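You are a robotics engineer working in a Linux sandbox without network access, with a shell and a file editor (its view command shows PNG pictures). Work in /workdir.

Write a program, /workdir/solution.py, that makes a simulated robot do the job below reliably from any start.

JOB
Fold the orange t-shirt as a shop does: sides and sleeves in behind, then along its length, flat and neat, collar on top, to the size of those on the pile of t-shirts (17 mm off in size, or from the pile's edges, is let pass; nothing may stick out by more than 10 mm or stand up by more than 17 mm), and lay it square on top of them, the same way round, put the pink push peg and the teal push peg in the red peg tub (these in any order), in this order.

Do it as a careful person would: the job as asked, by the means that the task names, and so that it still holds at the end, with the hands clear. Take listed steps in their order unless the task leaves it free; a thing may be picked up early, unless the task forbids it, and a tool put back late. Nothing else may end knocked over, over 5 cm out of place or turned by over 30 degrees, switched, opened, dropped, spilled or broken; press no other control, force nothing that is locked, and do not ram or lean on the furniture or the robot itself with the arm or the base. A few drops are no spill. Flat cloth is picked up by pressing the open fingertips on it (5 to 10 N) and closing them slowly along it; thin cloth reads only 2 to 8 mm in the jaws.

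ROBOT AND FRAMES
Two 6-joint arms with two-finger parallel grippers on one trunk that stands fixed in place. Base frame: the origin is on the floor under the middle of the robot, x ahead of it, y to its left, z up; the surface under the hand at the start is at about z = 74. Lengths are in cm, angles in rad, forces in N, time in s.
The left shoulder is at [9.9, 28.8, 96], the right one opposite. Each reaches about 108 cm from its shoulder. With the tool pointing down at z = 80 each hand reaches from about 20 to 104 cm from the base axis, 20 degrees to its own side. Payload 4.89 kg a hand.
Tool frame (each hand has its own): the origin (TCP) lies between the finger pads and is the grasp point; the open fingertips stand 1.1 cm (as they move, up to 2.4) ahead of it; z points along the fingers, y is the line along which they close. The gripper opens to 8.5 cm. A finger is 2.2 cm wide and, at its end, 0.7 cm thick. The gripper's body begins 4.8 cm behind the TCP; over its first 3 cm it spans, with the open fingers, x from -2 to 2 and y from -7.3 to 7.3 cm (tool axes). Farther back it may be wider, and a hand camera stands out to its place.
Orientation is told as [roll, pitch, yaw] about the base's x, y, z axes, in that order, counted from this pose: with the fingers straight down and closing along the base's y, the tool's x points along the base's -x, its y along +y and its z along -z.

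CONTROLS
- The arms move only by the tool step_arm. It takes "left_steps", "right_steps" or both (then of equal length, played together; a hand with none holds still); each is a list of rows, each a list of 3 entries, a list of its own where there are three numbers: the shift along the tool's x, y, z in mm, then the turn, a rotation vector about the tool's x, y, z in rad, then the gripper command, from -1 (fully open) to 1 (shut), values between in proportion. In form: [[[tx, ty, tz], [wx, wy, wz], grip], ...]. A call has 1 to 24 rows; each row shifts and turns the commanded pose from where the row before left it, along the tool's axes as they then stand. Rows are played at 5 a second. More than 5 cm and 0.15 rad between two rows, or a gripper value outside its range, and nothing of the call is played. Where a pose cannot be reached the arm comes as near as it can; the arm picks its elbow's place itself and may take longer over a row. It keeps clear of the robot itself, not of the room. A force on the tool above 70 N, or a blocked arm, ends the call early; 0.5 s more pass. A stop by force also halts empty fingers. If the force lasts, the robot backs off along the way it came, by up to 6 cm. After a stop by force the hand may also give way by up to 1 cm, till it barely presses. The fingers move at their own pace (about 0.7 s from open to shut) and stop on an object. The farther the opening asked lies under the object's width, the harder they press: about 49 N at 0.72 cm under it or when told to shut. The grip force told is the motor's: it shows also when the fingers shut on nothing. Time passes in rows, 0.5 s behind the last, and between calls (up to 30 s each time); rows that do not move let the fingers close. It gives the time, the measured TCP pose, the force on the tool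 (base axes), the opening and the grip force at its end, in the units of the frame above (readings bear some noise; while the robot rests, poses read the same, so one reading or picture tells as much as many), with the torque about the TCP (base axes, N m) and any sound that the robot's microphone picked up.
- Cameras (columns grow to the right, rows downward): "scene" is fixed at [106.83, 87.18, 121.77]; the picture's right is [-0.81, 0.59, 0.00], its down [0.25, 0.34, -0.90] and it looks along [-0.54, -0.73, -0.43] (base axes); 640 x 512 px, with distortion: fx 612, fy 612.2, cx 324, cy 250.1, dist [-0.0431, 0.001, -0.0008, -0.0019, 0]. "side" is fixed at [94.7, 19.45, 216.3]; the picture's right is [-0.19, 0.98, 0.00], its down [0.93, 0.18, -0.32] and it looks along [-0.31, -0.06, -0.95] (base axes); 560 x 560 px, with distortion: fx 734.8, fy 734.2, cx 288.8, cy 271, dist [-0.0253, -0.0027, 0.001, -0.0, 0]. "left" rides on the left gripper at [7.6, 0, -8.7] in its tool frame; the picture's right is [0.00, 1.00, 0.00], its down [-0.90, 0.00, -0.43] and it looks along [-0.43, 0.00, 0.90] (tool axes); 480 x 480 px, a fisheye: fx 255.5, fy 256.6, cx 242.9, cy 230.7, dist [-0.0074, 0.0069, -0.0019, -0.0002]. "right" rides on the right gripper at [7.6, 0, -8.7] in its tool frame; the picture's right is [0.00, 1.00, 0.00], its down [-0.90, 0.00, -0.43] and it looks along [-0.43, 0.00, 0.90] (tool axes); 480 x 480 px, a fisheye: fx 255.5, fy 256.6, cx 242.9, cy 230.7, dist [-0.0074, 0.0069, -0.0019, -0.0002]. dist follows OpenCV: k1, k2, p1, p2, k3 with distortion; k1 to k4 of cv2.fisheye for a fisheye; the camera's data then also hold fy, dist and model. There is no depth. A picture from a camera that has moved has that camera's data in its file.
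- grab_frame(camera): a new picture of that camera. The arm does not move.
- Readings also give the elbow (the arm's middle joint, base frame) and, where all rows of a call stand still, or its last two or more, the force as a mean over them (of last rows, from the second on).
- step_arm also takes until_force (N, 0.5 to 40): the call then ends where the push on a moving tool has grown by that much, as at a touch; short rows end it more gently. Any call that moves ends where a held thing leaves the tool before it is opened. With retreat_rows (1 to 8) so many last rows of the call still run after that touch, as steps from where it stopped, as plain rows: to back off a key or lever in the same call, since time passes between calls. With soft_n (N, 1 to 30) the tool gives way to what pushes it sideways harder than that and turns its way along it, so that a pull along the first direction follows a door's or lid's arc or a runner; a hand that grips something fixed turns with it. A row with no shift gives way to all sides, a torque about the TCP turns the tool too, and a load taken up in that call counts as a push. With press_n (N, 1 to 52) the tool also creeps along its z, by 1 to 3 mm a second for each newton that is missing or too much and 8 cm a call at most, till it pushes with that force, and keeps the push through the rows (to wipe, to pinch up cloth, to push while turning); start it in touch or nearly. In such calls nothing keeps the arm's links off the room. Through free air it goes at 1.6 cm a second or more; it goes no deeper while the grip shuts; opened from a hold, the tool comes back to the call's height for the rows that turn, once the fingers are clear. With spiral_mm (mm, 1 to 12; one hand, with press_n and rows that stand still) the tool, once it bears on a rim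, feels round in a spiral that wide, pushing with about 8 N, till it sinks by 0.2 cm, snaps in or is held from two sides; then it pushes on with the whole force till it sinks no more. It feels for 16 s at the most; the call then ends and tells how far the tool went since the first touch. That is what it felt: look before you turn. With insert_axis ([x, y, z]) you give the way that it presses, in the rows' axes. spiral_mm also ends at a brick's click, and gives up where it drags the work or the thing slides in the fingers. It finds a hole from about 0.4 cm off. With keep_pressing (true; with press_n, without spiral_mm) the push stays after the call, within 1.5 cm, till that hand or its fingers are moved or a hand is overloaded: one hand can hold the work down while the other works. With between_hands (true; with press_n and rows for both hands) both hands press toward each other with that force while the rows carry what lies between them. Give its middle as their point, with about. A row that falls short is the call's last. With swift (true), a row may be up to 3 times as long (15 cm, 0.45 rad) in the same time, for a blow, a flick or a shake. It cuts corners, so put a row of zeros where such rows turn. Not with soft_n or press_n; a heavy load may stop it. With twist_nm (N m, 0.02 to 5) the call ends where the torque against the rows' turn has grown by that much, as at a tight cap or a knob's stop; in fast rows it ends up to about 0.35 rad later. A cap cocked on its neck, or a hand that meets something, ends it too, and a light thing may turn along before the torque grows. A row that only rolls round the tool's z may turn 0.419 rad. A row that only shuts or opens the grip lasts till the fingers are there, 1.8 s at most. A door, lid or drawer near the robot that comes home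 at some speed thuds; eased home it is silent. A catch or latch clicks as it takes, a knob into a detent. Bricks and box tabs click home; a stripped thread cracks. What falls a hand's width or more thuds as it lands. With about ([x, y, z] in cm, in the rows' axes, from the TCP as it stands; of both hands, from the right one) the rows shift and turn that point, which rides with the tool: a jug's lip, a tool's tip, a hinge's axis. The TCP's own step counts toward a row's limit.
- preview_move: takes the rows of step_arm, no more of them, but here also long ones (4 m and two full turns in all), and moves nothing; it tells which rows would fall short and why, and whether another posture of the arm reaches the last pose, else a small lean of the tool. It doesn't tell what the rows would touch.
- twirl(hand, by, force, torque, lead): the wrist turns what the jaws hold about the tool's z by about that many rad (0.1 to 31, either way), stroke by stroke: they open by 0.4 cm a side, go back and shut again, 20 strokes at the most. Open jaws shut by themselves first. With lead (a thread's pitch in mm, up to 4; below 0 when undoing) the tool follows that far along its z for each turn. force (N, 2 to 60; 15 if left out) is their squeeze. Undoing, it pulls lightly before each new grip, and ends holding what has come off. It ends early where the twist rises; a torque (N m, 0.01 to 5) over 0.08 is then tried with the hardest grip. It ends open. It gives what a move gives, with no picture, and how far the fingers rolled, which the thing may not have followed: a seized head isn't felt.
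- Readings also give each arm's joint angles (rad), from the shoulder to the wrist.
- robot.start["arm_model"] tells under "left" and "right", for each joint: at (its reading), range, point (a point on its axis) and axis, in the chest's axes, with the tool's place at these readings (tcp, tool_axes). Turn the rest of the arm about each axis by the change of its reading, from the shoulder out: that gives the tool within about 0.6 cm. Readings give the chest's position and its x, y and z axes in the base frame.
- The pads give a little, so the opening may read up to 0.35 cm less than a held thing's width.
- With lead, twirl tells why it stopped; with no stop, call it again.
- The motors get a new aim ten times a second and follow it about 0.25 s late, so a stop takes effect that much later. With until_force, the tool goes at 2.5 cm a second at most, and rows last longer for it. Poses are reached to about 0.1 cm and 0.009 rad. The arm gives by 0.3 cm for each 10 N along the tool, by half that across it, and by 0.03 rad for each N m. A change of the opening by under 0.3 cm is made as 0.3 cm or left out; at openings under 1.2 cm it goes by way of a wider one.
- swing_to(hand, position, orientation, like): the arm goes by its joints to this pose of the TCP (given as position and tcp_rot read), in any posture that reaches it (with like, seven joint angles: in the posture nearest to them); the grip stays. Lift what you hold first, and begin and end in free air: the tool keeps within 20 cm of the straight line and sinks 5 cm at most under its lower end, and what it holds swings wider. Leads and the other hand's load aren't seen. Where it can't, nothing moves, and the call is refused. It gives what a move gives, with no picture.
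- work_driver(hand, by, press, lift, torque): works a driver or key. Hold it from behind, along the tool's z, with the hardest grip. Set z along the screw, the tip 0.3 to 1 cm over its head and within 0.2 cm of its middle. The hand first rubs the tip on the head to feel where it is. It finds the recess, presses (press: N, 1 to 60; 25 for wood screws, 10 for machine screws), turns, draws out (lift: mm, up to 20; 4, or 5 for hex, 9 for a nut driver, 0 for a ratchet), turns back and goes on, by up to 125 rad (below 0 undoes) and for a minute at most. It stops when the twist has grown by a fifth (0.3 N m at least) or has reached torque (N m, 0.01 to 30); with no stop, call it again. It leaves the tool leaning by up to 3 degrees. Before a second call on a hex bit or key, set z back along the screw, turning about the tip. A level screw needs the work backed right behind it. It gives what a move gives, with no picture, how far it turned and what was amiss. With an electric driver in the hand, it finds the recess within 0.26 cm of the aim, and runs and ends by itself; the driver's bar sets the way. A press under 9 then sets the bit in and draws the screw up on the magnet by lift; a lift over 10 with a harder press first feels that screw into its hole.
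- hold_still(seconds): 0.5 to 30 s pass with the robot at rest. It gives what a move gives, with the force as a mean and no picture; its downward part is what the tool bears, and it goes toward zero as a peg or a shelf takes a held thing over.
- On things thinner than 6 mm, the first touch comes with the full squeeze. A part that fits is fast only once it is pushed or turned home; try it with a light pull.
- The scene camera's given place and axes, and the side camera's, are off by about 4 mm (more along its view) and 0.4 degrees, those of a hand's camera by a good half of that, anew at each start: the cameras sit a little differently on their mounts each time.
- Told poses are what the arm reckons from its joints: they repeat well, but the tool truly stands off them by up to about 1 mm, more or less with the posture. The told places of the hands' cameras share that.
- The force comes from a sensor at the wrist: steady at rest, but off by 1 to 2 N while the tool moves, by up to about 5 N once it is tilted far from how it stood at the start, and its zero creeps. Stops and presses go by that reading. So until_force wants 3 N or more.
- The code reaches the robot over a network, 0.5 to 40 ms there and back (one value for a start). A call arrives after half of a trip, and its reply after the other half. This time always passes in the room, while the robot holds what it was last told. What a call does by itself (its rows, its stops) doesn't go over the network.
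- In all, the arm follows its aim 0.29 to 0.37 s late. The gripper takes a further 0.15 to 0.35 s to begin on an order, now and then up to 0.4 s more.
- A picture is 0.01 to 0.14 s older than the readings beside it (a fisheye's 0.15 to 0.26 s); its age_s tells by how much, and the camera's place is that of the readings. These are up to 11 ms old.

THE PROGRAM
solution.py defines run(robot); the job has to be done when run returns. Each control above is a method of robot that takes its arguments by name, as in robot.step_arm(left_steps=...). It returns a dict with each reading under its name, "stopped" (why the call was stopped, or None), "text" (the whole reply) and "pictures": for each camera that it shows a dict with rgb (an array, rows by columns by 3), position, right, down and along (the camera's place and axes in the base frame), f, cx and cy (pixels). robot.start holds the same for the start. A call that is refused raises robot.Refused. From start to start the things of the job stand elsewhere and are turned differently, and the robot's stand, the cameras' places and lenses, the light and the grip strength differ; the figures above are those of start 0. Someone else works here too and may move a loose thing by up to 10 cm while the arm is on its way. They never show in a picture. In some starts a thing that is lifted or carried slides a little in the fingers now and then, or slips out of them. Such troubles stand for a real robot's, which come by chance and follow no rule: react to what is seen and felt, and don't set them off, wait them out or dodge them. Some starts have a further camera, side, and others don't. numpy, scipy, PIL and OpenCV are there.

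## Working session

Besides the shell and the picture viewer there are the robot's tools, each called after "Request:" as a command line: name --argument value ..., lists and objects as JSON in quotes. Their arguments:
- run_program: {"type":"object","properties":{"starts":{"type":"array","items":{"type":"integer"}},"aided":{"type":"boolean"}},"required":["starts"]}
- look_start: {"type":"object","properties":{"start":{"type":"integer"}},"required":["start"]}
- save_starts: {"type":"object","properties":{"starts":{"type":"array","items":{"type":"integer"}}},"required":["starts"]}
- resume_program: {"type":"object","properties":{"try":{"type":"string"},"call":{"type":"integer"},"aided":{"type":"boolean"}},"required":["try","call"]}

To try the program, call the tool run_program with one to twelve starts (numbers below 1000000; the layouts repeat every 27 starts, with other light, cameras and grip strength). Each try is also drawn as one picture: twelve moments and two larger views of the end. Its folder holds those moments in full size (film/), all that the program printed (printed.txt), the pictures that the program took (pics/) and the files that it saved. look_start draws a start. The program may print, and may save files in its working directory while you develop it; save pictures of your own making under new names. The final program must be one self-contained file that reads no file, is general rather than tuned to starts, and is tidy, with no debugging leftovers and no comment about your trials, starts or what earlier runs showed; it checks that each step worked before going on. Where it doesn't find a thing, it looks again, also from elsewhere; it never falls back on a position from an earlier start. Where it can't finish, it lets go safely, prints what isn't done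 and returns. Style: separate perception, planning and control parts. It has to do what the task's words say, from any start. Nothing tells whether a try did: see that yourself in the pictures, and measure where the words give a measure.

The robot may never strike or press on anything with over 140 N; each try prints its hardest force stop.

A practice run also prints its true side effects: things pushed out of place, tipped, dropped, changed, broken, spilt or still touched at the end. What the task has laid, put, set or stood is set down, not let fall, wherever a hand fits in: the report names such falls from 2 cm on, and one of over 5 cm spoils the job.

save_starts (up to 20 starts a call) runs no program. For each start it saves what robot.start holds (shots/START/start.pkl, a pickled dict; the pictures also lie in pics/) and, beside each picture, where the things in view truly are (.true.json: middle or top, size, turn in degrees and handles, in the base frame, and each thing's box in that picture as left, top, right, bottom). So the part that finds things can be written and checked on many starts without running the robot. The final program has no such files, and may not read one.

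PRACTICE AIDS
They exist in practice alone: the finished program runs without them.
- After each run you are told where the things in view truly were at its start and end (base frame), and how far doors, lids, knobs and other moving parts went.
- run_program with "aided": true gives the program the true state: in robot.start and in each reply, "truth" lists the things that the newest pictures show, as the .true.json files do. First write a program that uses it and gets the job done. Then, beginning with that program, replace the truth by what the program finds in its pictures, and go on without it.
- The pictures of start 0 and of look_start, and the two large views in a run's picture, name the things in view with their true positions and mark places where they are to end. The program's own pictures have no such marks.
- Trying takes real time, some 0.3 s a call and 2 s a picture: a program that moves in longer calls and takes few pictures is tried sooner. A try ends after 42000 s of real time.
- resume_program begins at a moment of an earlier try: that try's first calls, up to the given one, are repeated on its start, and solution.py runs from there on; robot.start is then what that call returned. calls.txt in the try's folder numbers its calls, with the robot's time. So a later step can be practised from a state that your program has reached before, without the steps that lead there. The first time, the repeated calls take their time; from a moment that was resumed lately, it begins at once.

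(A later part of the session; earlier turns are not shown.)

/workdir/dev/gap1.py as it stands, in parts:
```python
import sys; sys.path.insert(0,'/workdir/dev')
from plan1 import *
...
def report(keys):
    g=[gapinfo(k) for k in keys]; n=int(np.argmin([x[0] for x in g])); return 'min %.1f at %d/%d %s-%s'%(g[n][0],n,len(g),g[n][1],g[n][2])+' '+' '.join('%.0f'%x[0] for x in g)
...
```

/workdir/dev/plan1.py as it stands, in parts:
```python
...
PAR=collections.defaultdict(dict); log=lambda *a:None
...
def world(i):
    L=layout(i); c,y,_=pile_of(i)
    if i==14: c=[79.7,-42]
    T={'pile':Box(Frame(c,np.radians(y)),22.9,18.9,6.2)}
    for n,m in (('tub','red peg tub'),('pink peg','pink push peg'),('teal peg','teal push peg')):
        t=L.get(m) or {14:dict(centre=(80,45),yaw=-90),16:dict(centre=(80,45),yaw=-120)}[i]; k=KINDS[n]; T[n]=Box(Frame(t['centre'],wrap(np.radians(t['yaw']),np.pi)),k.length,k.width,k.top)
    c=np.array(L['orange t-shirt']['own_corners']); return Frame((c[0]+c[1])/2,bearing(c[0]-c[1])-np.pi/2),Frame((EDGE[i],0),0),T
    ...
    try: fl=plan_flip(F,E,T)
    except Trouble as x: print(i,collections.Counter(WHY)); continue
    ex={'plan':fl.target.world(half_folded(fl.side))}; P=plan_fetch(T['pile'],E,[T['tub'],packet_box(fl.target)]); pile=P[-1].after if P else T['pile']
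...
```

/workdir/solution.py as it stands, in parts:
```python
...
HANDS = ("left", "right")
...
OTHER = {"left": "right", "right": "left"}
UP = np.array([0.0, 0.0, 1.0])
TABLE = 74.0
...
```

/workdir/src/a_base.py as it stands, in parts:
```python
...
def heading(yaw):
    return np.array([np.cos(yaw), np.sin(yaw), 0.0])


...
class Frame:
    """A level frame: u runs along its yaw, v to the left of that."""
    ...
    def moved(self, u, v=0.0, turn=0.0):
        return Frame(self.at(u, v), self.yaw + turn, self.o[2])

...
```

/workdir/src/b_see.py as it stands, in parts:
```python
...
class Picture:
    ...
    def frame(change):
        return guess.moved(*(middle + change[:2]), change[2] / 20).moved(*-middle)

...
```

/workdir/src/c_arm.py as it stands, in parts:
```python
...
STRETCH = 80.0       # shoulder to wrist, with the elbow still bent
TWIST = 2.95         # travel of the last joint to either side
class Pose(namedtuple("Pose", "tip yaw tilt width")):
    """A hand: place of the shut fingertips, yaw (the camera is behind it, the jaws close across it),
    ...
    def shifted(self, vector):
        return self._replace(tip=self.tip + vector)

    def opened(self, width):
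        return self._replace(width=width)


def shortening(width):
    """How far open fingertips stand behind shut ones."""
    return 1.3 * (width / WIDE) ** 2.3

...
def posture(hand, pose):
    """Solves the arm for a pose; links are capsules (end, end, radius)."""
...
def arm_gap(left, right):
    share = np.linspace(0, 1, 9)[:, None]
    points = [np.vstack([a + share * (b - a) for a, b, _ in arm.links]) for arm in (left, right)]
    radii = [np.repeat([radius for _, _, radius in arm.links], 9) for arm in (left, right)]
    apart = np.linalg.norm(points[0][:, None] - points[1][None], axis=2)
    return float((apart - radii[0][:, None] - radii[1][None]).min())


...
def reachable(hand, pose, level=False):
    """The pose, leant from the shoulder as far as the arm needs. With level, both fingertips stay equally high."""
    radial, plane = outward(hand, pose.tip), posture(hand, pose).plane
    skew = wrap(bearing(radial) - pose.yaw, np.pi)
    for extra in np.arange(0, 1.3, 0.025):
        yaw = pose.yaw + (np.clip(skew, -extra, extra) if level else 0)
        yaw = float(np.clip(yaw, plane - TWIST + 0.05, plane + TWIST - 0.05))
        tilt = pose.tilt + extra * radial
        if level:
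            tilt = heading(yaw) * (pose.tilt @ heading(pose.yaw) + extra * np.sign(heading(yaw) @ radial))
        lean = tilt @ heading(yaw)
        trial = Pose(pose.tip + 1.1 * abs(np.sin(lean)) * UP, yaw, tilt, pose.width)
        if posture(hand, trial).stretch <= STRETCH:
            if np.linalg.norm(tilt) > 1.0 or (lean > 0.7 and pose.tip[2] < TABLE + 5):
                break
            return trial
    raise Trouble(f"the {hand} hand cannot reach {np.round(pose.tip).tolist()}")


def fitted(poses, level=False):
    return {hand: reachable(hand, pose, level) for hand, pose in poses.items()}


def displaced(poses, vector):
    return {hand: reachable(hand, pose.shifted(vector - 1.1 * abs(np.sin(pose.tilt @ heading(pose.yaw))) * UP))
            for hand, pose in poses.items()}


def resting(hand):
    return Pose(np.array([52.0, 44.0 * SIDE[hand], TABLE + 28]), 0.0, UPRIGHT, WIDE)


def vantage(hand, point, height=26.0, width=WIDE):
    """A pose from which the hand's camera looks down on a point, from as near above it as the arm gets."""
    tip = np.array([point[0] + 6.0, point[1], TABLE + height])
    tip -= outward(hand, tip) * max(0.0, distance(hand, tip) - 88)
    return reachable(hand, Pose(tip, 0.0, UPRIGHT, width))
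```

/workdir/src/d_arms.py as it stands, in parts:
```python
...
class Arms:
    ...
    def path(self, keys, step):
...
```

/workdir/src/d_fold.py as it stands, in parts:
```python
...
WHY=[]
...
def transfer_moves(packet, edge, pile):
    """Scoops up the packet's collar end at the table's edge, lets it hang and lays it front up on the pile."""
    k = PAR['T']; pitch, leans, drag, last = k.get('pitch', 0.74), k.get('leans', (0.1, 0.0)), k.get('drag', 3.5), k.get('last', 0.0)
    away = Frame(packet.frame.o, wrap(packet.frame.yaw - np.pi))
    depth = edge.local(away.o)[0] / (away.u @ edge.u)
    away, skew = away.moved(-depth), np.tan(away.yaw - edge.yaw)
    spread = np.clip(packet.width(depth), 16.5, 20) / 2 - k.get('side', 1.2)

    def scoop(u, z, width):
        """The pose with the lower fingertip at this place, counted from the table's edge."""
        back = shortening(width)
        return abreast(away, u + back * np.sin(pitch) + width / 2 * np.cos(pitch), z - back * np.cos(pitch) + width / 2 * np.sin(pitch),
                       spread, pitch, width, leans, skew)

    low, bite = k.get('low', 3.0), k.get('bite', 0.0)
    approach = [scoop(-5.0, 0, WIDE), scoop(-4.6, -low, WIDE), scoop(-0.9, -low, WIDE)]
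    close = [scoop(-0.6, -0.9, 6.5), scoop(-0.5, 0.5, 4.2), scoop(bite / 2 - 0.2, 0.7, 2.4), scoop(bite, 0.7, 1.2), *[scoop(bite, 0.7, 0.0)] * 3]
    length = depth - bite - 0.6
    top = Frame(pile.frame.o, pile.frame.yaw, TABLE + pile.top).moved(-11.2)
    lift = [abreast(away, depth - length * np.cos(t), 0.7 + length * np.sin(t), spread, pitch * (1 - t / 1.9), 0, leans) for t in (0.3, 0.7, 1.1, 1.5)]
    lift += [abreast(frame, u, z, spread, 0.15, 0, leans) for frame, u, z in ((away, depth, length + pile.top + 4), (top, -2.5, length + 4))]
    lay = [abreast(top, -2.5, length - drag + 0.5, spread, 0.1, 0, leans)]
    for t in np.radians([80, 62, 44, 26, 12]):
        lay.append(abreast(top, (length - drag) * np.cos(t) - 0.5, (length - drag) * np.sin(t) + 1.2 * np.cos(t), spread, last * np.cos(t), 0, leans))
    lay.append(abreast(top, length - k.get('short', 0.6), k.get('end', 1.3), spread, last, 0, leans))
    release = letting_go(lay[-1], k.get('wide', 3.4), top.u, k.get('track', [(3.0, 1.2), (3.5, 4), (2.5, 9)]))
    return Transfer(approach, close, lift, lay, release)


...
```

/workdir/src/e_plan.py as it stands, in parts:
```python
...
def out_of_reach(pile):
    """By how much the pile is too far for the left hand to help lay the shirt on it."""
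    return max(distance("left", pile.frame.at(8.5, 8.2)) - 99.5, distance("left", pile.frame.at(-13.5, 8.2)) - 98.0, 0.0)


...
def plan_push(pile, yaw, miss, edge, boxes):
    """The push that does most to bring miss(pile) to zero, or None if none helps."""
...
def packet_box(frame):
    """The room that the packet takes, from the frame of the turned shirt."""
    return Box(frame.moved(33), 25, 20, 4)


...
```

```bash
cd /workdir && cat runs/013_start12/calls.txt | head -60; grep -v '^#' runs/013_start12/log.txt | cut -c1-260 | tail -22; cat runs/013_start12/printed.txt | tail
```

```text
1 2.3 s step_arm
2 2.3 s grab_frame
3 2.4 s grab_frame
4 2.4 s grab_frame
5 5.1 s step_arm
6 5.1 s grab_frame
7 5.2 s grab_frame
8 12.8 s step_arm
9 15.8 s step_arm
10 15.8 s grab_frame
11 15.9 s grab_frame
12 17.1 s step_arm
13 19.4 s step_arm
14 27.2 s step_arm
15 27.2 s grab_frame
16 27.3 s grab_frame
17 32.8 s step_arm
18 36.0 s step_arm
19 36.0 s grab_frame
20 36.1 s grab_frame
21 36.1 s grab_frame
22 36.2 s grab_frame
23 37.1 s step_arm
24 38.3 s step_arm
25 38.3 s grab_frame
26 38.4 s grab_frame
27 38.4 s grab_frame
28 38.5 s grab_frame
29 43.6 s step_arm
30 48.6 s step_arm
31 48.7 s grab_frame
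32 48.7 s grab_frame
33 48.8 s grab_frame
34 48.8 s grab_frame
35 52.0 s step_arm
36 52.0 s grab_frame
37 52.0 s grab_frame
38 54.2 s step_arm
39 55.8 s step_arm
40 59.6 s step_arm
41 59.7 s grab_frame
42 59.7 s grab_frame
43 62.2 s step_arm
44 62.2 s grab_frame
45 62.2 s grab_frame
46 62.3 s grab_frame
47 62.4 s grab_frame
48 65.5 s step_arm
49 65.5 s grab_frame
50 65.6 s grab_frame
51 65.6 s grab_frame
52 65.7 s grab_frame
53 68.6 s step_arm
54 70.7 s step_arm
55 70.7 s grab_frame
56 70.8 s grab_frame
57 70.8 s grab_frame
58 70.9 s grab_frame
59 75.1 s step_arm
60 75.1 s grab_frame
 t=68.6  | l [88.35, 8.11, 85.77] [0.351, -0.228, 0.17] F[0.1, 0.7, -0.8] w2.41 g0 | r [60.4, -5.81, 85.61] [0.456, -0.22, 0.619] F[-0.1, 0.4, -0.1] w2.35 g0
 t=70.7  | l [78.04, 12.32, 102.3] [0.003, -0.004, 0.0] F[0.3, 0.2, -0.9] w8.53 g0 | r [58.4, -10.27, 102.38] [-0.003, -0.002, 0.001] F[0.5, 0.0, -0.1] w8.53 g0
-- C {'left': ([0.06, -0.27, 0.0], -1.36), 'right': ([-0.03, 0.43, 0.0], 1.63)} {'left': ([0.55, -0.17, 0.0], -1.36), 'right': ([0.43, 0.38, 0.0], 1.78)}
 t=75.1  | l [87.45, 14.48, 89.15] [-0.005, -0.281, -1.361] F[-0.1, 0.5, 0.0] w2.81 g0 | r [90.63, -2.0, 89.17] [-0.047, -0.443, 1.641] F[0.0, 0.5, 0.1] w2.75 g0
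 t=76.4  | l [87.47, 14.48, 77.71] [0.0, -0.283, -1.363] F[0.4, 0.2, -0.9] w2.81 g0 | r [90.84, -1.88, 77.75] [-0.005, -0.433, 1.631] F[-0.1, 0.5, 0.2] w2.75 g0
 t=78.0  | l [87.57, 14.18, 76.59] [0.0, -0.281, -1.363] F[-2.1, 3.7, 6.4] w2.81 g0 | r [90.83, -1.34, 76.67] [-0.005, -0.431, 1.632] F[0.7, -1.4, 3.6] w2.81 g0
 t=81.1  | l [87.52, 14.1, 76.6] [0.001, -0.276, -1.363] F[-1.7, 0.7, 7.3] w0.00 g35 | r [90.81, -1.32, 76.68] [-0.002, -0.438, 1.632] F[-0.6, -0.2, 7.0] w0.00 g27
 t=84.0  | l [68.62, 10.63, 91.3] [0.339, -0.281, -1.412] F[1.1, 1.2, -1.3] w0.00 g34 | r [72.09, -5.47, 91.26] [-0.337, -0.269, 1.826] F[0.3, 0.6, -1.2] w0.00 g28
 t=87.5  | l [51.56, 6.83, 77.91] [0.513, -0.267, -1.429] F[1.0, 1.5, -0.4] w0.00 g35 | r [54.98, -9.26, 78.01] [-0.51, -0.267, 1.853] F[0.5, 0.6, -1.2] w0.00 g27
 t=90.4  | l [49.24, 6.37, 85.89] [0.513, -0.265, -1.429] F[1.0, 1.1, -1.1] w2.41 g0 | r [52.54, -9.73, 85.96] [-0.513, -0.267, 1.854] F[0.6, 0.7, -1.8] w2.41 g0
 t=92.5  | l [56.61, 12.02, 98.49] [-0.002, -0.106, -1.365] F[0.1, 0.3, -0.8] w8.53 g0 | r [61.73, -12.02, 98.49] [0.002, -0.105, 1.779] F[0.1, 0.0, 0.3] w8.53 g0
-- T {'left': ([0.06, -0.27, 0.0], -1.36), 'right': ([-0.06, 0.27, 0.0], 1.78)} {'left': ([0.36, -0.52, 0.0], -1.41), 'right': ([-0.04, 0.28, 0.0], 1.73)}
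 t=94.0  | l [49.58, 6.46, 89.71] [0.005, -0.274, -1.363] F[-0.4, -0.3, 0.1] w4.03 g0 | r [53.01, -9.66, 89.65] [-0.007, -0.278, 1.78] F[0.6, 0.2, 0.3] w4.03 g0
 t=95.3  | l [49.47, 6.5, 78.39] [-0.007, -0.283, -1.361] F[-0.3, 0.3, 0.2] w4.03 g0 | r [52.95, -9.67, 78.42] [0.003, -0.281, 1.777] F[0.2, 0.5, 0.8] w4.03 g0
 t=97.0  | l [49.54, 6.18, 77.34] [-0.005, -0.283, -1.362] F[0.3, 0.7, 2.0] w4.03 g0 | r [52.82, -9.44, 77.31] [0.002, -0.281, 1.777] F[0.2, 0.0, 0.4] w4.03 g0
 t=105.2  | l [49.56, 6.06, 77.24] [-0.007, -0.283, -1.356] F[-1.7, 0.6, 7.4] w0.67 g6 | r [52.81, -9.14, 76.62] [0.005, -0.283, 1.777] F[-1.3, -0.5, 8.5] w0.00 g32
 t=110.8  | l [67.66, -22.96, 103.67] [0.0, -0.274, -1.414] F[0.1, 0.5, -0.9] w0.43 g43 | r [70.4, -39.12, 103.71] [-0.002, -0.281, 1.731] F[-0.2, 0.4, 0.5] w0.00 g32
 t=115.4  | l [88.89, -18.99, 84.71] [0.314, -0.562, -1.506] F[-0.3, 1.1, -0.5] w0.43 g43 | r [92.02, -35.88, 84.78] [0.002, -0.279, 1.724] F[0.1, 0.1, 0.5] w0.00 g32
 t=117.7  | l [90.53, -18.6, 91.62] [0.426, -0.635, -1.552] F[0.1, 1.0, -1.4] w3.04 g0 | r [94.0, -35.39, 91.78] [-0.031, -0.279, 1.733] F[-0.2, 0.1, -0.3] w2.99 g0
 t=121.0  | l [55.03, 22.13, 102.28] [0.0, -0.007, -0.005] F[0.3, 0.2, -0.4] w8.53 g0 | r [94.0, -35.36, 91.8] [-0.031, -0.279, 1.733] F[0.0, 0.3, 0.3] w2.99 g0
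 t=124.0  | l [55.08, 22.09, 102.3] [0.002, -0.003, -0.007] F[-0.3, 0.4, -0.2] w8.53 g0 | r [85.45, -28.5, 107.63] [-0.002, 0.0, 0.161] F[0.1, 0.1, 0.2] w8.53 g0
 t=127.5  | l [55.07, 22.15, 102.3] [0.002, -0.003, -0.007] F[-0.3, 0.2, -1.0] w8.53 g0 | r [85.88, -44.62, 92.9] [0.005, -0.452, 1.723] F[0.0, 0.7, 0.3] w8.53 g0
```

```bash
cd /workdir && grep -v '^#' runs/013_start12/log.txt | cut -c1-230 | head -22; sed -n 1,40p runs/013_start12/printed.txt | cut -c1-400
```

```text
12 {'uf': 41.2} {'over': 0.8} {'spread': 7.6, 'short': 2} {'spread': 7.6, 'back': 2.2, 'jaws': 4}
 t=2.3  | l [67.9, 31.97, 108.43] [0.002, 0.002, 0.0] F[0.0, 1.0, -0.8] w8.53 g0 | r [69.95, -38.01, 108.43] [0.004, 0.0, -0.002] F[0.3, 0.3, 0.2] w8.53 g0
 t=5.1  | l [84.56, 22.64, 104.35] [0.0, 0.002, 0.0] F[-0.7, 0.4, -0.4] w8.53 g0 | r [60.18, 0.52, 104.2] [-0.005, -0.002, -0.001] F[0.5, -0.5, 0.3] w8.53 g0
option 8 ['flip_movesthe arms would meet -1.4 11', 'flip_movesthe arms would meet 0.5 11', 'flip_movesthe arms would meet -0.6 11']
plan right -1 [91.46015633  6.93735072 74.        ] 192.0
-- A {'right': ([0.25, 0.03, -0.0], 3.25), 'left': ([0.0, 0.0, 0.0], 0.08)} {'right': ([0.04, 0.52, 0.0], 0.21), 'left': ([0.39, 0.24, 0.0], -2.93)}
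 t=12.8  | l [84.63, 22.64, 104.39] [0.0, 0.0, 0.0] F[0.1, 0.2, -0.1] w8.53 g0 | r [89.37, 3.32, 89.03] [-0.052, 0.281, 3.115] F[-0.1, 0.3, -0.2] w3.31 g0
 t=15.8  | l [52.32, 0.28, 87.98] [-0.002, -0.004, 0.078] F[0.1, 0.5, -0.6] w3.19 g0 | r [90.56, 3.43, 88.42] [-0.021, 0.295, -3.033] F[0.4, 0.3, -0.4] w3.31 g0
 t=17.1  | l [52.23, 0.29, 77.02] [-0.003, 0.0, 0.079] F[0.3, 0.4, 0.5] w3.19 g0 | r [90.67, 3.46, 77.2] [0.0, 0.248, -3.028] F[0.5, 0.2, -0.2] w3.31 g0
 t=19.4  | l [52.23, 0.29, 76.55] [-0.003, -0.002, 0.079] F[-1.7, 1.0, 7.7] w3.19 g0 | r [90.88, 3.42, 76.77] [0.0, 0.25, -3.028] F[-0.1, 0.2, 6.1] w3.25 g0
 t=27.2  | l [52.26, 0.29, 76.64] [-0.005, 0.0, 0.079] F[1.1, 0.4, 6.5] w0.49 g6 | r [90.94, 3.46, 76.84] [-0.003, 0.255, -3.03] F[-1.0, -0.3, 7.7] w0.43 g11
 t=32.8  | l [55.56, 35.45, 111.49] [0.0, 0.004, -1.185] F[-0.1, -0.2, -1.0] w0.43 g4 | r [70.52, -0.36, 111.42] [-0.005, -0.136, 1.951] F[0.7, -0.1, -0.4] w0.35 g8
 t=36.0  | l [80.83, 41.29, 111.5] [-0.01, 0.002, -2.679] F[0.1, -0.2, -0.7] w0.32 g43 | r [45.49, 24.04, 111.65] [-0.005, -0.293, 0.457] F[0.6, 0.4, -1.4] w0.35 g7
 t=37.1  | l [80.9, 41.23, 111.46] [-0.009, 0.002, -2.677] F[-1.1, -0.1, -0.6] w0.32 g43 | r [45.49, 23.35, 110.72] [0.003, -0.297, 0.431] F[0.8, 0.7, -1.0] w0.35 g7
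 t=38.3  | l [81.29, 37.23, 107.98] [-0.003, 0.124, -2.676] F[0.3, 0.2, -0.9] w0.32 g43 | r [47.78, 19.09, 107.96] [0.114, -0.281, 0.421] F[0.5, 0.9, -0.9] w0.35 g7
 t=43.6  | l [90.76, -4.0, 85.76] [-0.119, 0.48, -2.955] F[1.0, 1.2, -1.0] w2.23 g0 | r [53.16, -12.91, 85.5] [0.505, -0.142, 0.176] F[0.4, 0.6, -0.5] w2.15 g0
 t=48.6  | l [78.09, 12.43, 102.35] [-0.001, -0.005, -0.005] F[-0.2, 0.1, -0.6] w8.53 g0 | r [58.36, -10.24, 102.35] [0.0, -0.002, -0.005] F[0.0, -0.3, -0.2] w8.53 g0
-- B {'left': ([0.0, 0.0, 0.0], 0.21), 'right': ([0.0, -0.0, 0.0], -0.25)} {'left': ([0.06, 0.43, 0.0], 0.21), 'right': ([-0.1, 0.49, 0.0], 0.67)}
 t=52.0  | l [86.29, 20.36, 88.04] [-0.002, 0.005, 0.213] F[0.2, 0.4, -0.2] w2.61 g0 | r [54.52, 21.32, 88.09] [0.002, 0.0, -0.244] F[0.1, -0.3, 0.1] w2.55 g0
 t=54.2  | l [86.34, 20.66, 76.97] [-0.004, -0.004, 0.213] F[-0.1, -0.6, -0.8] w2.61 g0 | r [54.62, 21.49, 77.31] [-0.007, -0.004, -0.253] F[-0.8, -0.8, 7.3] w2.61 g1
 t=55.8  | l [86.36, 20.69, 76.38] [-0.002, -0.002, 0.213] F[-2.1, 0.7, 7.4] w2.61 g1 | r [54.61, 21.49, 77.32] [-0.007, -0.004, -0.253] F[-0.5, -0.4, 7.0] w2.61 g1
 t=59.6  | l [86.36, 20.64, 76.39] [0.0, 0.0, 0.206] F[-0.5, 0.5, 6.6] w0.00 g34 | r [54.63, 21.45, 77.34] [-0.003, 0.0, -0.256] F[-0.5, -1.2, 7.4] w0.23 g43
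```

```bash
cd /workdir && cat > dev/gap2.py <<'EOF'
import sys; sys.path.insert(0,'/workdir/dev')
from gap1 import *
for e,y,pc in ((40.8,0,(72,-30,0)),(45.8,5,(78,-20,.4)),(55.8,0,(82,-15,-.3))):
  E=Frame((e,0),0); G=E.moved(40,y,np.pi); pile=Box(Frame(pc[:2],pc[2]),22.9,18.9,6.2)
  for leans in ((.1,0),(.1,.1),(.2,.1),(.2,.2),(.28,.28),(.3,0)):
    PAR['T']={'leans':leans}
    tr=transfer_moves(Strip(G.moved(21.3),np.poly1d([0,0.]),np.poly1d([18.6])),E,pile); keys=[*tr.approach,*tr.close,*tr.lift,*tr.lay,*tr.release]
    print(e,leans,report(keys),'kn',[np.round(posture(h,tr.approach[1][h]).links[3][1]).tolist() for h in HANDS])
EOF
python3 dev/gap2.py; cat runs/014_start5/printed.txt | cut -c1-200 | head -50; cat src/x_e10.py
```

```text
40.8 (0.1, 0) min 1.1 at 0/29 cam-cam 1 1 1 1 1 1 1 1 1 1 1 1 1 1 1 1 1 1 1 2 2 2 3 3 3 3 4 5 5 kn [[16.0, 16.0, 86.0], [16.0, -14.0, 87.0]]
40.8 (0.1, 0.1) min 2.3 at 15/29 cam-cam 2 2 2 2 2 2 2 2 2 2 2 2 2 2 2 2 2 2 2 3 3 3 4 4 4 4 5 6 6 kn [[16.0, 16.0, 86.0], [16.0, -16.0, 86.0]]
40.8 (0.2, 0.1) min 3.7 at 0/29 cam-cam 4 4 4 4 4 4 4 4 4 4 4 4 4 4 4 4 4 4 4 4 4 4 5 5 5 5 6 6 6 kn [[17.0, 18.0, 86.0], [16.0, -16.0, 86.0]]
40.8 (0.2, 0.2) min 5.0 at 15/29 cam-cam 5 5 5 5 5 5 5 5 5 5 5 5 5 5 5 5 5 5 5 5 5 5 6 6 6 6 7 7 7 kn [[17.0, 18.0, 86.0], [17.0, -18.0, 86.0]]
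40.8 (0.28, 0.28) min 7.1 at 15/29 cam-cam 7 7 7 7 7 7 7 7 7 7 7 7 7 7 7 7 7 7 7 7 7 7 8 8 8 8 9 9 9 kn [[17.0, 19.0, 85.0], [17.0, -19.0, 85.0]]
40.8 (0.3, 0) min 3.9 at 0/29 cam-cam 4 4 4 4 4 4 4 4 4 4 4 4 4 4 4 4 4 4 4 4 4 4 4 4 4 4 5 6 6 kn [[17.0, 20.0, 85.0], [16.0, -14.0, 87.0]]
45.8 (0.1, 0) min 1.1 at 0/29 cam-cam 1 1 1 1 1 1 1 1 1 1 1 1 1 1 1 1 1 1 1 1 1 1 1 1 1 1 1 2 2 kn [[21.0, 19.0, 86.0], [21.0, -9.0, 87.0]]
45.8 (0.1, 0.1) min 2.3 at 14/29 cam-cam 2 2 2 2 2 2 2 2 2 2 2 2 2 2 2 2 2 2 2 2 2 2 2 2 2 2 3 3 3 kn [[21.0, 19.0, 86.0], [21.0, -11.0, 86.0]]
45.8 (0.2, 0.1) min 3.7 at 0/29 cam-cam 4 4 4 4 4 4 4 4 4 4 4 4 4 4 4 4 4 4 4 4 4 4 4 4 4 4 4 4 4 kn [[21.0, 21.0, 85.0], [21.0, -11.0, 86.0]]
45.8 (0.2, 0.2) min 5.0 at 14/29 cam-cam 5 5 5 5 5 5 5 5 5 5 5 5 5 5 5 5 5 5 5 5 5 5 5 5 5 5 5 5 5 kn [[21.0, 21.0, 85.0], [22.0, -13.0, 86.0]]
45.8 (0.28, 0.28) min 7.1 at 15/29 cam-cam 7 7 7 7 7 7 7 7 7 7 7 7 7 7 7 7 7 7 7 7 7 7 7 7 7 7 7 7 7 kn [[21.0, 23.0, 85.0], [22.0, -15.0, 85.0]]
45.8 (0.3, 0) min 3.9 at 0/29 cam-cam 4 4 4 4 4 4 4 4 4 4 4 4 4 4 4 4 4 4 4 4 4 4 4 4 4 4 4 4 4 kn [[21.0, 23.0, 85.0], [21.0, -9.0, 87.0]]
55.8 (0.1, 0) min 1.1 at 0/29 cam-cam 1 1 1 1 1 1 1 1 1 1 1 1 1 1 1 1 1 1 1 2 2 2 3 3 3 3 4 5 5 kn [[31.0, 14.0, 86.0], [31.0, -12.0, 86.0]]
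55.8 (0.1, 0.1) min 2.3 at 15/29 cam-cam 2 2 2 2 2 2 2 2 2 2 2 2 2 2 2 2 2 2 2 3 3 3 4 4 4 4 5 6 6 kn [[31.0, 14.0, 86.0], [31.0, -14.0, 86.0]]
55.8 (0.2, 0.1) min 3.7 at 0/29 cam-cam 4 4 4 4 4 4 4 4 4 4 4 4 4 4 4 4 4 4 4 4 4 5 5 5 5 5 6 7 7 kn [[31.0, 16.0, 85.0], [31.0, -14.0, 86.0]]
55.8 (0.2, 0.2) min 5.0 at 15/29 cam-cam 5 5 5 5 5 5 5 5 5 5 5 5 5 5 5 5 5 5 5 5 6 6 7 7 7 7 7 8 8 kn [[31.0, 16.0, 85.0], [31.0, -16.0, 85.0]]
55.8 (0.28, 0.28) min 7.1 at 15/29 cam-cam 7 7 7 7 7 7 7 7 7 7 7 7 7 7 7 7 7 7 7 7 8 8 8 8 8 8 9 10 10 kn [[31.0, 18.0, 85.0], [31.0, -18.0, 85.0]]
55.8 (0.3, 0) min 3.9 at 0/29 cam-cam 4 4 4 4 4 4 4 4 4 4 4 4 4 4 4 4 4 4 4 4 4 5 5 5 5 5 6 7 6 kn [[31.0, 18.0, 85.0], [31.0, -12.0, 86.0]]
def rows_to(b,hand,poses):
    out=[]; now=b.pose(hand)
    for p in poses:
        for i in range(1,5):
            a,c=now.blend(p,(i-1)/4),now.blend(p,i/4)
            old,new=a.axes(),c.axes(); sh=c.tip-a.tip-TIP*(new-old)[:,2]
            out.append([(10*old.T@sh).tolist(),Rotation.from_matrix(old.T@new).as_rotvec().tolist(),-0.2])
        now=p
    return out
def edge_pose(hand,x,y,z,pitch,splay):
    s=SIDE[hand]; d=heading(-s*splay)
    return Pose(np.array([x,y,TABLE+z]),-s*splay-s*np.pi/2,pitch*d,5.)
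def run(robot):
    b=Arms(robot)
    b.travel({h:Pose(np.array([60,25*SIDE[h],95.]),-SIDE[h]*np.pi/2,UPRIGHT,5.) for h in HANDS})
    for hand in HANDS:
      for e in (40.8,45.8,50.8):
        for y in ((0,8,18) if hand=='left' else (-8,)):
          for splay in (0,.3,.7):
            for pitch in (45,55,65,75):
                p=edge_pose(hand,e-.5,y,-1.5,np.radians(pitch),splay)
                try: r=robot.preview_move(**{hand+'_steps':rows_to(b,hand,[p.shifted(10*UP),p])}); t=r['text'] if isinstance(r,dict) else str(r)
                except robot.Refused as x: t='REF '+str(x)
                a=posture(hand,p)
                log(hand,e,y,splay,pitch,'knuckle',np.round(a.links[3][1],1),'tw %.2f'%a.twist,'|',t[:330].replace('\n',' '))
```

```bash
cd /workdir && python3 - <<'EOF'
import re
s=open('src/c_arm.py').read()
s=s.replace('''    def opened(self, width):
        return self._replace(width=width)
''','''    def opened(self, width):
        return self._replace(width=width)

    def heel(self):
        """How far the fingertips' corners stand below their middle."""
        return 1.1 * abs(np.sin(self.tilt @ heading(self.yaw))) * UP
''')
s=s.replace('''        lean = tilt @ heading(yaw)
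        trial = Pose(pose.tip + 1.1 * abs(np.sin(lean)) * UP, yaw, tilt, pose.width)
        if posture(hand, trial).stretch <= STRETCH:
            if np.linalg.norm(tilt) > 1.0 or (lean > 0.7 and pose.tip[2] < TABLE + 5):
                break
''','''        trial = Pose(pose.tip, yaw, tilt, pose.width)
        trial = trial.shifted(trial.heel())
        if posture(hand, trial).stretch <= STRETCH:
            if np.linalg.norm(tilt) > 1.0 or (tilt @ heading(yaw) > 0.7 and pose.tip[2] < TABLE + 5):
                break
''')
s=s[:s.index('def fitted')]+'''def fitted(poses, level=False):
    """Poses of both hands, leant as far as the arms need to get there and to stay clear of each other."""
    poses = {hand: reachable(hand, pose, level) for hand, pose in poses.items()}
    arms = {hand: posture(hand, pose) for hand, pose in poses.items()}
    for _ in range(8):
        options = [(arm_gap(*arms.values()) + 0.15, None, None, None)]
        if options[0][0] > 5.0:
            break
        for hand, turn in product(HANDS, np.arange(0, 2 * np.pi, np.pi if level else np.pi / 2)):
            pose = poses[hand]._replace(tilt=poses[hand].tilt + 0.06 * heading(poses[hand].yaw + turn))
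            arm = posture(hand, pose)
            if arm.stretch <= STRETCH and abs(arm.twist) <= TWIST and np.linalg.norm(pose.tilt) < 0.9:
                options.append((arm_gap(arm, arms[OTHER[hand]]), hand, pose, arm))
        _, hand, pose, arm = max(options, key=lambda option: option[0])
        if hand is None:
            break
        poses[hand], arms[hand] = pose.shifted(pose.heel() - poses[hand].heel()), arm
    return poses


def displaced(poses, vector):
    return fitted({hand: pose.shifted(vector - pose.heel()) for hand, pose in poses.items()})


'''+s[s.index('def resting'):]
open('src/c_arm.py','w').write(s)
s=open('src/d_fold.py').read()
s=s.replace("k.get('leans', (0.1, 0.0))","k.get('leans', (0.2, 0.2))").replace("k.get('pitch', 0.74)","k.get('pitch', 0.72)")
open('src/d_fold.py','w').write(s)
s=open('dev/plan1.py').read()
s=s.replace("print(i,collections.Counter(WHY))","print(i,collections.Counter(w[:36] for w in WHY).most_common(4))")
open('dev/plan1.py','w').write(s)
EOF
time python3 dev/plan1.py
```

```text
0 4 right -1 y 2 pegs [] [] T None tilt [ 2.1 -2.8] [ 2.3 -3. ] knuckle z 85.9 0.9s
1 21 left 1 y 5 pegs [] [('r', 0.45, array([-3.1, 22.3]))] T None tilt [ 1.4 -3.1] [ 2.5 -3.7] knuckle z 85.8 3.5s
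2 0 left 1 y -0 pegs [] [('r', 0.0, array([-16.6,  10.3]))] T None tilt [ 0.4 -3.4] [ 1.1 -4.2] knuckle z 86.0 0.4s
3 2 right -1 y 5 pegs [] [('r', 0.0, array([-9. ,  3.1]))] T None tilt [ 0.8 -3.2] [ 1.8 -4.1] knuckle z 85.8 0.8s
4 2 left 1 y -5 pegs [] [('r', 0.45, array([-0.5, 26.5])), ('r', 0.45, array([ 3.8, 14. ])), ('r', 0.45, array([0.4, 1.4]))] T None tilt [ 1.8 -2.9] [ 2.9 -3.4] knuckle z 85.8 0.9s
5 1 right -1 y 4 pegs [] [] T None tilt [ 1.  -1.7] [ 1.  -1.7] knuckle z 85.9 0.5s
6 0 left 1 y 1 pegs [] [('r', 0.45, array([-1.3,  7.4]))] T None tilt [ 1.3 -3.1] [ 1.8 -3.7] knuckle z 85.9 0.4s
7 0 left 1 y -0 pegs [] [('r', 0.45, array([-2.6,  7. ]))] T None tilt [ 1.7 -3. ] [ 2.2 -3.5] knuckle z 86.0 0.4s
8 0 left 1 y -2 pegs ['t'] [('r', 0.45, array([-2.3, 18.4]))] T None tilt [ 1.8 -2.9] [ 2.6 -3.4] knuckle z 85.9 0.5s
9 4 left 1 y -4 pegs ['t'] [('r', 0.45, array([-4.1, 13.9]))] T None tilt [ 1.4 -3. ] [ 2.1 -3.7] knuckle z 85.8 1.0s
10 3 right -1 y 5 pegs [] [('r', 0.45, array([ 0.2, 12.5])), ('r', 0.45, array([0.2, 1.5]))] T None tilt [ 1.  -3.1] [ 1.8 -3.7] knuckle z 85.8 1.0s
11 11 right 1 y -6 pegs [] [('r', 0.45, array([-3.5, 18.2]))] T None tilt [ 1.1 -3.2] [ 1.8 -3.9] knuckle z 85.8 2.0s
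12 1 right -1 y 2 pegs [] [('r', 0.45, array([-1.5,  7.4]))] T None tilt [ 1.6 -2.8] [ 2.5 -3.3] knuckle z 85.9 0.5s
13 4 left 1 y -3 pegs [] [('r', 0.45, array([-2.8,  4.7]))] T None tilt [ 2.1 -2.8] [ 2.3 -3. ] knuckle z 85.9 0.9s
14 6 left 1 y -2 pegs ['t'] [('r', 0.45, array([-3.5, 13. ]))] T None tilt [ 1.4 -2.9] [ 2.2 -3.6] knuckle z 85.9 1.2s
15 1 right -1 y 2 pegs [] [('r', 0.25, array([-7.4,  1.4]))] T None tilt [ 0.8 -3.3] [ 1.5 -4. ] knuckle z 85.9 0.4s
16 0 left 1 y -1 pegs ['t'] [('r', 0.0, array([-10.9,   3.6]))] T None tilt [ 0.8 -3.3] [ 1.8 -4.1] knuckle z 85.9 0.4s
17 1 left 1 y 3 pegs ['t'] [('r', 0.45, array([0.3, 7.5]))] T None tilt [ 1.3 -3.1] [ 2.  -3.8] knuckle z 85.8 0.4s
18 1 left 1 y -3 pegs [] [('r', 0.45, array([-1.3,  9.4]))] T None tilt [ 1.3 -3.1] [ 1.8 -3.6] knuckle z 85.9 0.4s
19 2 left 1 y -3 pegs [] [('r', 0.0, array([-9.5,  0.9]))] T None tilt [ 1.3 -3.2] [ 1.9 -3.7] knuckle z 85.9 0.6s
20 0 left 1 y 4 pegs [] [('r', 0.45, array([0. , 1.5]))] T None tilt [ 1.1 -3. ] [ 1.8 -3.7] knuckle z 85.9 0.4s
21 0 left 1 y 5 pegs [] [('r', 0.25, array([-11.7,   4.3]))] T None tilt [ 0.6 -3.4] [ 1.2 -4.2] knuckle z 85.9 0.4s
22 2 left 1 y -4 pegs [] [('r', 0.45, array([-3.2, 11.1]))] T None tilt [ 1.7 -2.9] [ 2.3 -3.3] knuckle z 85.8 0.7s
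23 0 left 1 y 2 pegs ['t'] [('r', 0.0, array([-4.4,  1. ]))] T None tilt [ 1.  -3.3] [ 2.  -4.1] knuckle z 85.9 0.4s
24 [('flip_movesthe left hand cannot reach', 49), ('flip_movesthe arms would meet', 40), ('fetch', 11), ('flap_movesthe arms would meet', 1)]
25 0 left 1 y -0 pegs [] [('r', 0.45, array([0.4, 8.5]))] T None tilt [ 1.1 -3.2] [ 1.9 -3.9] knuckle z 86.0 0.4s
26 0 right -1 y -1 pegs [] [('r', 0.45, array([-3. , 13.2]))] T None tilt [ 1.4 -3.1] [ 1.8 -3.5] knuckle z 85.9 0.4s
real	0m35.228s
user	0m35.186s
sys	0m0.256s
```

View /workdir/view/a.jpg

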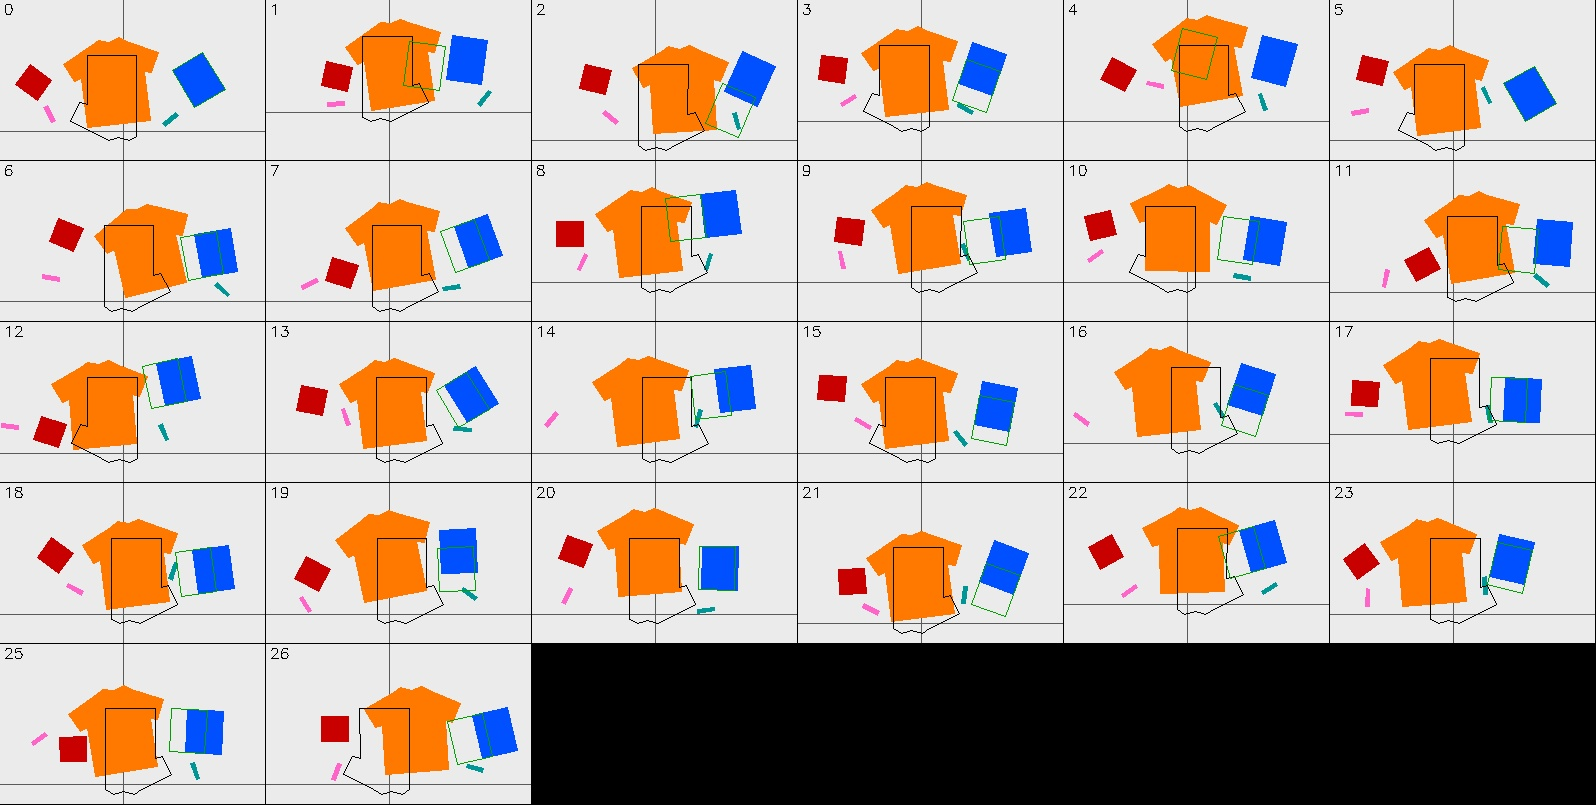

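```bash
cd /workdir && cat > /tmp/t.py <<'EOF'
import sys; sys.path.insert(0,'/workdir/dev')
from plan1 import *
F,E,T=world(24); print(F.o,F.yaw,E.o,[(n,b.frame.o[:2],round(b.frame.yaw,2)) for n,b in T.items()])
for y in (-10,-5,0,5,10,15):
    G=E.moved(40,y,np.pi); pile=T['pile']; boxes=[T['tub'],packet_box(G)]
    for k in range(4):
        print(y,pile.frame.o[:2],'%.1f'%out_of_reach(pile),end=' -> ')
        if out_of_reach(pile)==0: break
        p=plan_push(pile,pile.frame.yaw,out_of_reach,E,boxes)
        if not p: break
        pile=p.after
    print()
EOF
python3 /tmp/t.py
```

```text
[ 59.6 -10.4  74. ] 0.1597219916620758 [50.8  0.  74. ] [('pile', array([ 91. , -51.1]), 0.24), ('tub', array([74.3, 35.6]), -1.48), ('pink peg', array([66. , 20.9]), -0.66), ('teal peg', array([ 60.8, -52. ]), 0.93)]
-10 [ 91.  -51.1] 24.0 -> 
-5 [ 91.  -51.1] 24.0 -> 
0 [ 91.  -51.1] 24.0 -> 
5 [ 91.  -51.1] 24.0 -> 
10 [ 91.  -51.1] 24.0 -> 
15 [ 91.  -51.1] 24.0 -> 
```

```bash
cd /workdir && tail -42 runs/009_start24/solution.py; cut -c1-200 runs/009_start24/log.txt | head -70
```

```text
            for h in goals:
                for i in range(1,n+1):
                    t=i/n; paths[h].append((cur[h][0]+t*(np.asarray(nxt[h][0])-cur[h][0]),cur[h][1]@Rot.from_rotvec(rv[h]*t).as_matrix(),cur[h][2]+t*(nxt[h][2]-cur[h][2])))
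            cur=nxt
        return s.play(paths,tag,**kw)
    def raw(s,tag='',**kw):
        s.last=s.r.step_arm(**kw); s.say(tag); return s.last
    def pic(s,*cams):
        out=[]
        for c in cams:
            r=s.r.grab_frame(camera=c); out.append(r['pictures'][c]); s.truth=r.get('truth')
        return out
def thing(truth,name):
    if isinstance(truth,dict): truth=truth['things']
    for t in truth:
        if t['name']==name and 'centre' in t: return t
def shirt_frame(t):
    c=np.array(t['own_corners']); o=(c[0]+c[1])/2; v=c[0]-c[1]; v[2]=0; v/=np.linalg.norm(v); u=np.cross(v,UP); o[2]=74.
    return o,u,v
SIDE={'left':1,'right':-1}; TIP=2.4
def stretch(h,p,R):
    W=p-24.2*R[:,2]-np.array([6,42*SIDE[h],96.]); d=np.hypot(*W[:2]); rho=np.sqrt(max(d*d-13.4**2,1))
    a=np.arctan2(W[1],W[0])+SIDE[h]*np.arcsin(13.4/d); e=np.array([np.cos(a),np.sin(a),0])
    t=np.arctan2(R[:,2]@e,-R[2,2])
    return np.hypot(rho-10*np.cos(t),W[2]-10*np.sin(t))
def tip(p,R,w): return (p-TIP*R[:,2],R,w)
def pile(b):
    b.pic('right'); out=[thing(b.truth,'folded %s t-shirt'%c) for c in('blue','yellow','green')]; log(out); p=out[0]
    y=np.radians(p['yaw']+90); u=np.array([np.cos(y),np.sin(y),0]); return np.array([*p['centre'][:2],74.]),u,np.cross(UP,u)
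def push(b,c,d,half,dist,tilt,z,cam=1,step=1.):
    yaw=np.arctan2(-cam*d[1],-cam*d[0]); R=turn(np.cross(UP,d),-tilt)@down(yaw)
    P=lambda a,h:(c+a*d+(z+h)*UP-1.1*R[:,2],R,8.5)
    b.go({'right':[P(-half-4,16),P(-half-3,0)]},step=4.5,tag='above')
    for k in range(3):
        b.go({'right':P(-half-1+dist*(k+1)/3,0)},step=step,tag='push'); b.pic('right','scene','side'); log([thing(b.truth,'folded %s t-shirt'%c) for c in('blue','yellow','green')])
    b.go({'right':[P(-half-4+dist,0),P(-half-5+dist,18)]},step=4.5,tag='off')
def run(robot):
    b=Bot(robot); x=robot.start['left_position'][0]
    look=lambda:b.go({'right':(np.array([80,-42,106.]),down(0),8.5)},step=4.8)
    look(); c,u,v=pile(b)
    push(b,c,v,9.45,10,.45,1.0,cam=1); look(); c,u,v=pile(b)
    push(b,c,-v,9.45,10,.45,1.0,cam=-1); look(); c,u,v=pile(b)
 t=2.1  | l [52.82, 18.79, 99.85] [-0.003, -0.002, -0.002] F[0.3, -0.3, -0.4] w8.51 g0 | r [80.02, -42.0, 106.04] [0.002, 0.001, 0.0] F[0.4, 0.2, 0.8] w8.51 g0
[{'name': 'folded blue t-shirt', 'centre': [90.6, -50.4, 79.2], 'size': [18.9, 22.9, 2.1], 'yaw': -76.0, 'tilt': 0, 'foot_top_z': [78.2, 80.2]}, {'name': 'folded yellow t-shirt', 'centre': [91.1, -49.
above t=4.3  | l [52.83, 18.77, 99.84] [-0.002, -0.002, -0.002] F[-0.1, -0.3, -0.1] w8.51 g0 | r [88.49, -55.52, 97.33] [0.077, 0.276, -0.794] F[-0.1, 0.4, 0.2] w8.51 g0
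push t=9.4 stopped in row 22 (right hand): the force on the tool passed its limit at 72 N (the readings are from after the stop); the commanded pose is now the measured one | l [52.75, 18.82, 99.88] [
[{'name': 'folded blue t-shirt', 'centre': [90.6, -50.5, 78.9], 'size': [18.9, 22.9, 2.1], 'yaw': -76.0, 'tilt': 0, 'foot_top_z': [77.8, 79.9]}, {'name': 'folded yellow t-shirt', 'centre': [91.1, -49.
push t=11.1 stopped in row 6 (right hand): the force on the tool passed its limit at 88 N (the readings are from after the stop); the commanded pose is now the measured one | l [52.75, 18.88, 99.84] [
[{'name': 'folded blue t-shirt', 'centre': [90.9, -49.8, 78.9], 'size': [18.9, 22.9, 2.1], 'yaw': -78.0, 'tilt': 0, 'foot_top_z': [77.8, 79.9]}, {'name': 'folded yellow t-shirt', 'centre': [91.4, -48.
push t=13.2 stopped in row 8 (right hand): the force on the tool passed its limit at 85 N (the readings are from after the stop); the commanded pose is now the measured one | l [52.74, 18.86, 99.87] [
[{'name': 'folded blue t-shirt', 'centre': [90.8, -47.4, 80.0], 'size': [18.9, 22.9, 2.1], 'yaw': -79.0, 'tilt': 8, 'foot_top_z': [77.7, 82.3]}, {'name': 'folded yellow t-shirt', 'centre': [91.3, -46.
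off t=14.3 stopped in row 3 (right hand): the force on the tool passed its limit at 83 N (the readings are from after the stop); the commanded pose is now the measured one | l [52.76, 18.81, 99.87] [-
 t=15.3 stopped in row 3 (right hand): the held thing left the tool; the commanded pose is now the measured one | l [52.81, 18.78, 99.84] [-0.002, 0.0, -0.002] F[0.0, 0.0, -0.2] w8.51 g0 | r [89.43, -
[{'name': 'folded blue t-shirt', 'centre': [91.0, -47.6, 79.2], 'size': [18.9, 22.9, 2.1], 'yaw': -79.0, 'tilt': 0, 'foot_top_z': [78.1, 80.2]}, {'name': 'folded yellow t-shirt', 'centre': [91.4, -46.
above t=18.1  | l [52.79, 18.78, 99.84] [-0.002, -0.002, -0.002] F[-0.4, -0.2, 0.4] w8.51 g0 | r [88.53, -34.87, 76.02] [0.002, -0.451, -1.379] F[1.1, -0.4, 0.1] w8.51 g0
push t=20.0  | l [52.79, 18.79, 99.84] [-0.003, -0.002, -0.002] F[-0.3, -0.1, 0.3] w8.51 g0 | r [89.53, -40.12, 76.08] [0.004, -0.449, -1.379] F[0.2, 2.7, 2.3] w8.51 g1
[{'name': 'folded blue t-shirt', 'centre': [91.4, -51.3, 79.2], 'size': [18.9, 22.9, 2.1], 'yaw': -82.0, 'tilt': 0, 'foot_top_z': [78.2, 80.2]}, {'name': 'folded yellow t-shirt', 'centre': [91.8, -49.
push t=21.5  | l [52.79, 18.79, 99.85] [-0.003, -0.002, -0.002] F[-0.3, -0.3, 0.2] w8.51 g0 | r [90.18, -43.35, 76.06] [-0.005, -0.452, -1.374] F[-0.6, 3.4, 3.7] w8.51 g0
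[{'name': 'folded blue t-shirt', 'centre': [92.1, -54.6, 79.2], 'size': [18.9, 22.9, 2.1], 'yaw': -82.0, 'tilt': 0, 'foot_top_z': [78.2, 80.2]}, {'name': 'folded yellow t-shirt', 'centre': [92.5, -53.
push t=23.0  | l [52.79, 18.79, 99.85] [-0.003, -0.002, -0.002] F[-0.5, -0.1, 0.4] w8.51 g0 | r [90.84, -46.71, 75.93] [0.005, -0.447, -1.387] F[-0.7, 3.7, 3.9] w8.51 g1
[{'name': 'folded blue t-shirt', 'centre': [92.7, -58.0, 79.2], 'size': [18.9, 22.9, 2.1], 'yaw': -82.0, 'tilt': 0, 'foot_top_z': [78.2, 80.2]}, {'name': 'folded yellow t-shirt', 'centre': [93.1, -56.
off t=25.1  | l [52.79, 18.79, 99.84] [-0.002, -0.002, -0.002] F[-0.2, 0.3, 0.3] w8.51 g0 | r [90.09, -42.81, 93.9] [-0.009, -0.449, -1.372] F[0.0, 0.4, 0.0] w8.51 g0
 t=27.9  | l [52.81, 18.79, 99.84] [-0.002, -0.002, -0.002] F[0.0, -0.2, 0.1] w8.51 g0 | r [80.04, -42.03, 105.94] [0.002, -0.002, 0.0] F[0.3, -0.2, -0.2] w8.51 g0
[{'name': 'folded blue t-shirt', 'centre': [92.7, -58.0, 79.2], 'size': [18.9, 22.9, 2.1], 'yaw': -82.0, 'tilt': 0, 'foot_top_z': [78.2, 80.2]}, {'name': 'folded yellow t-shirt', 'centre': [93.1, -56.
```

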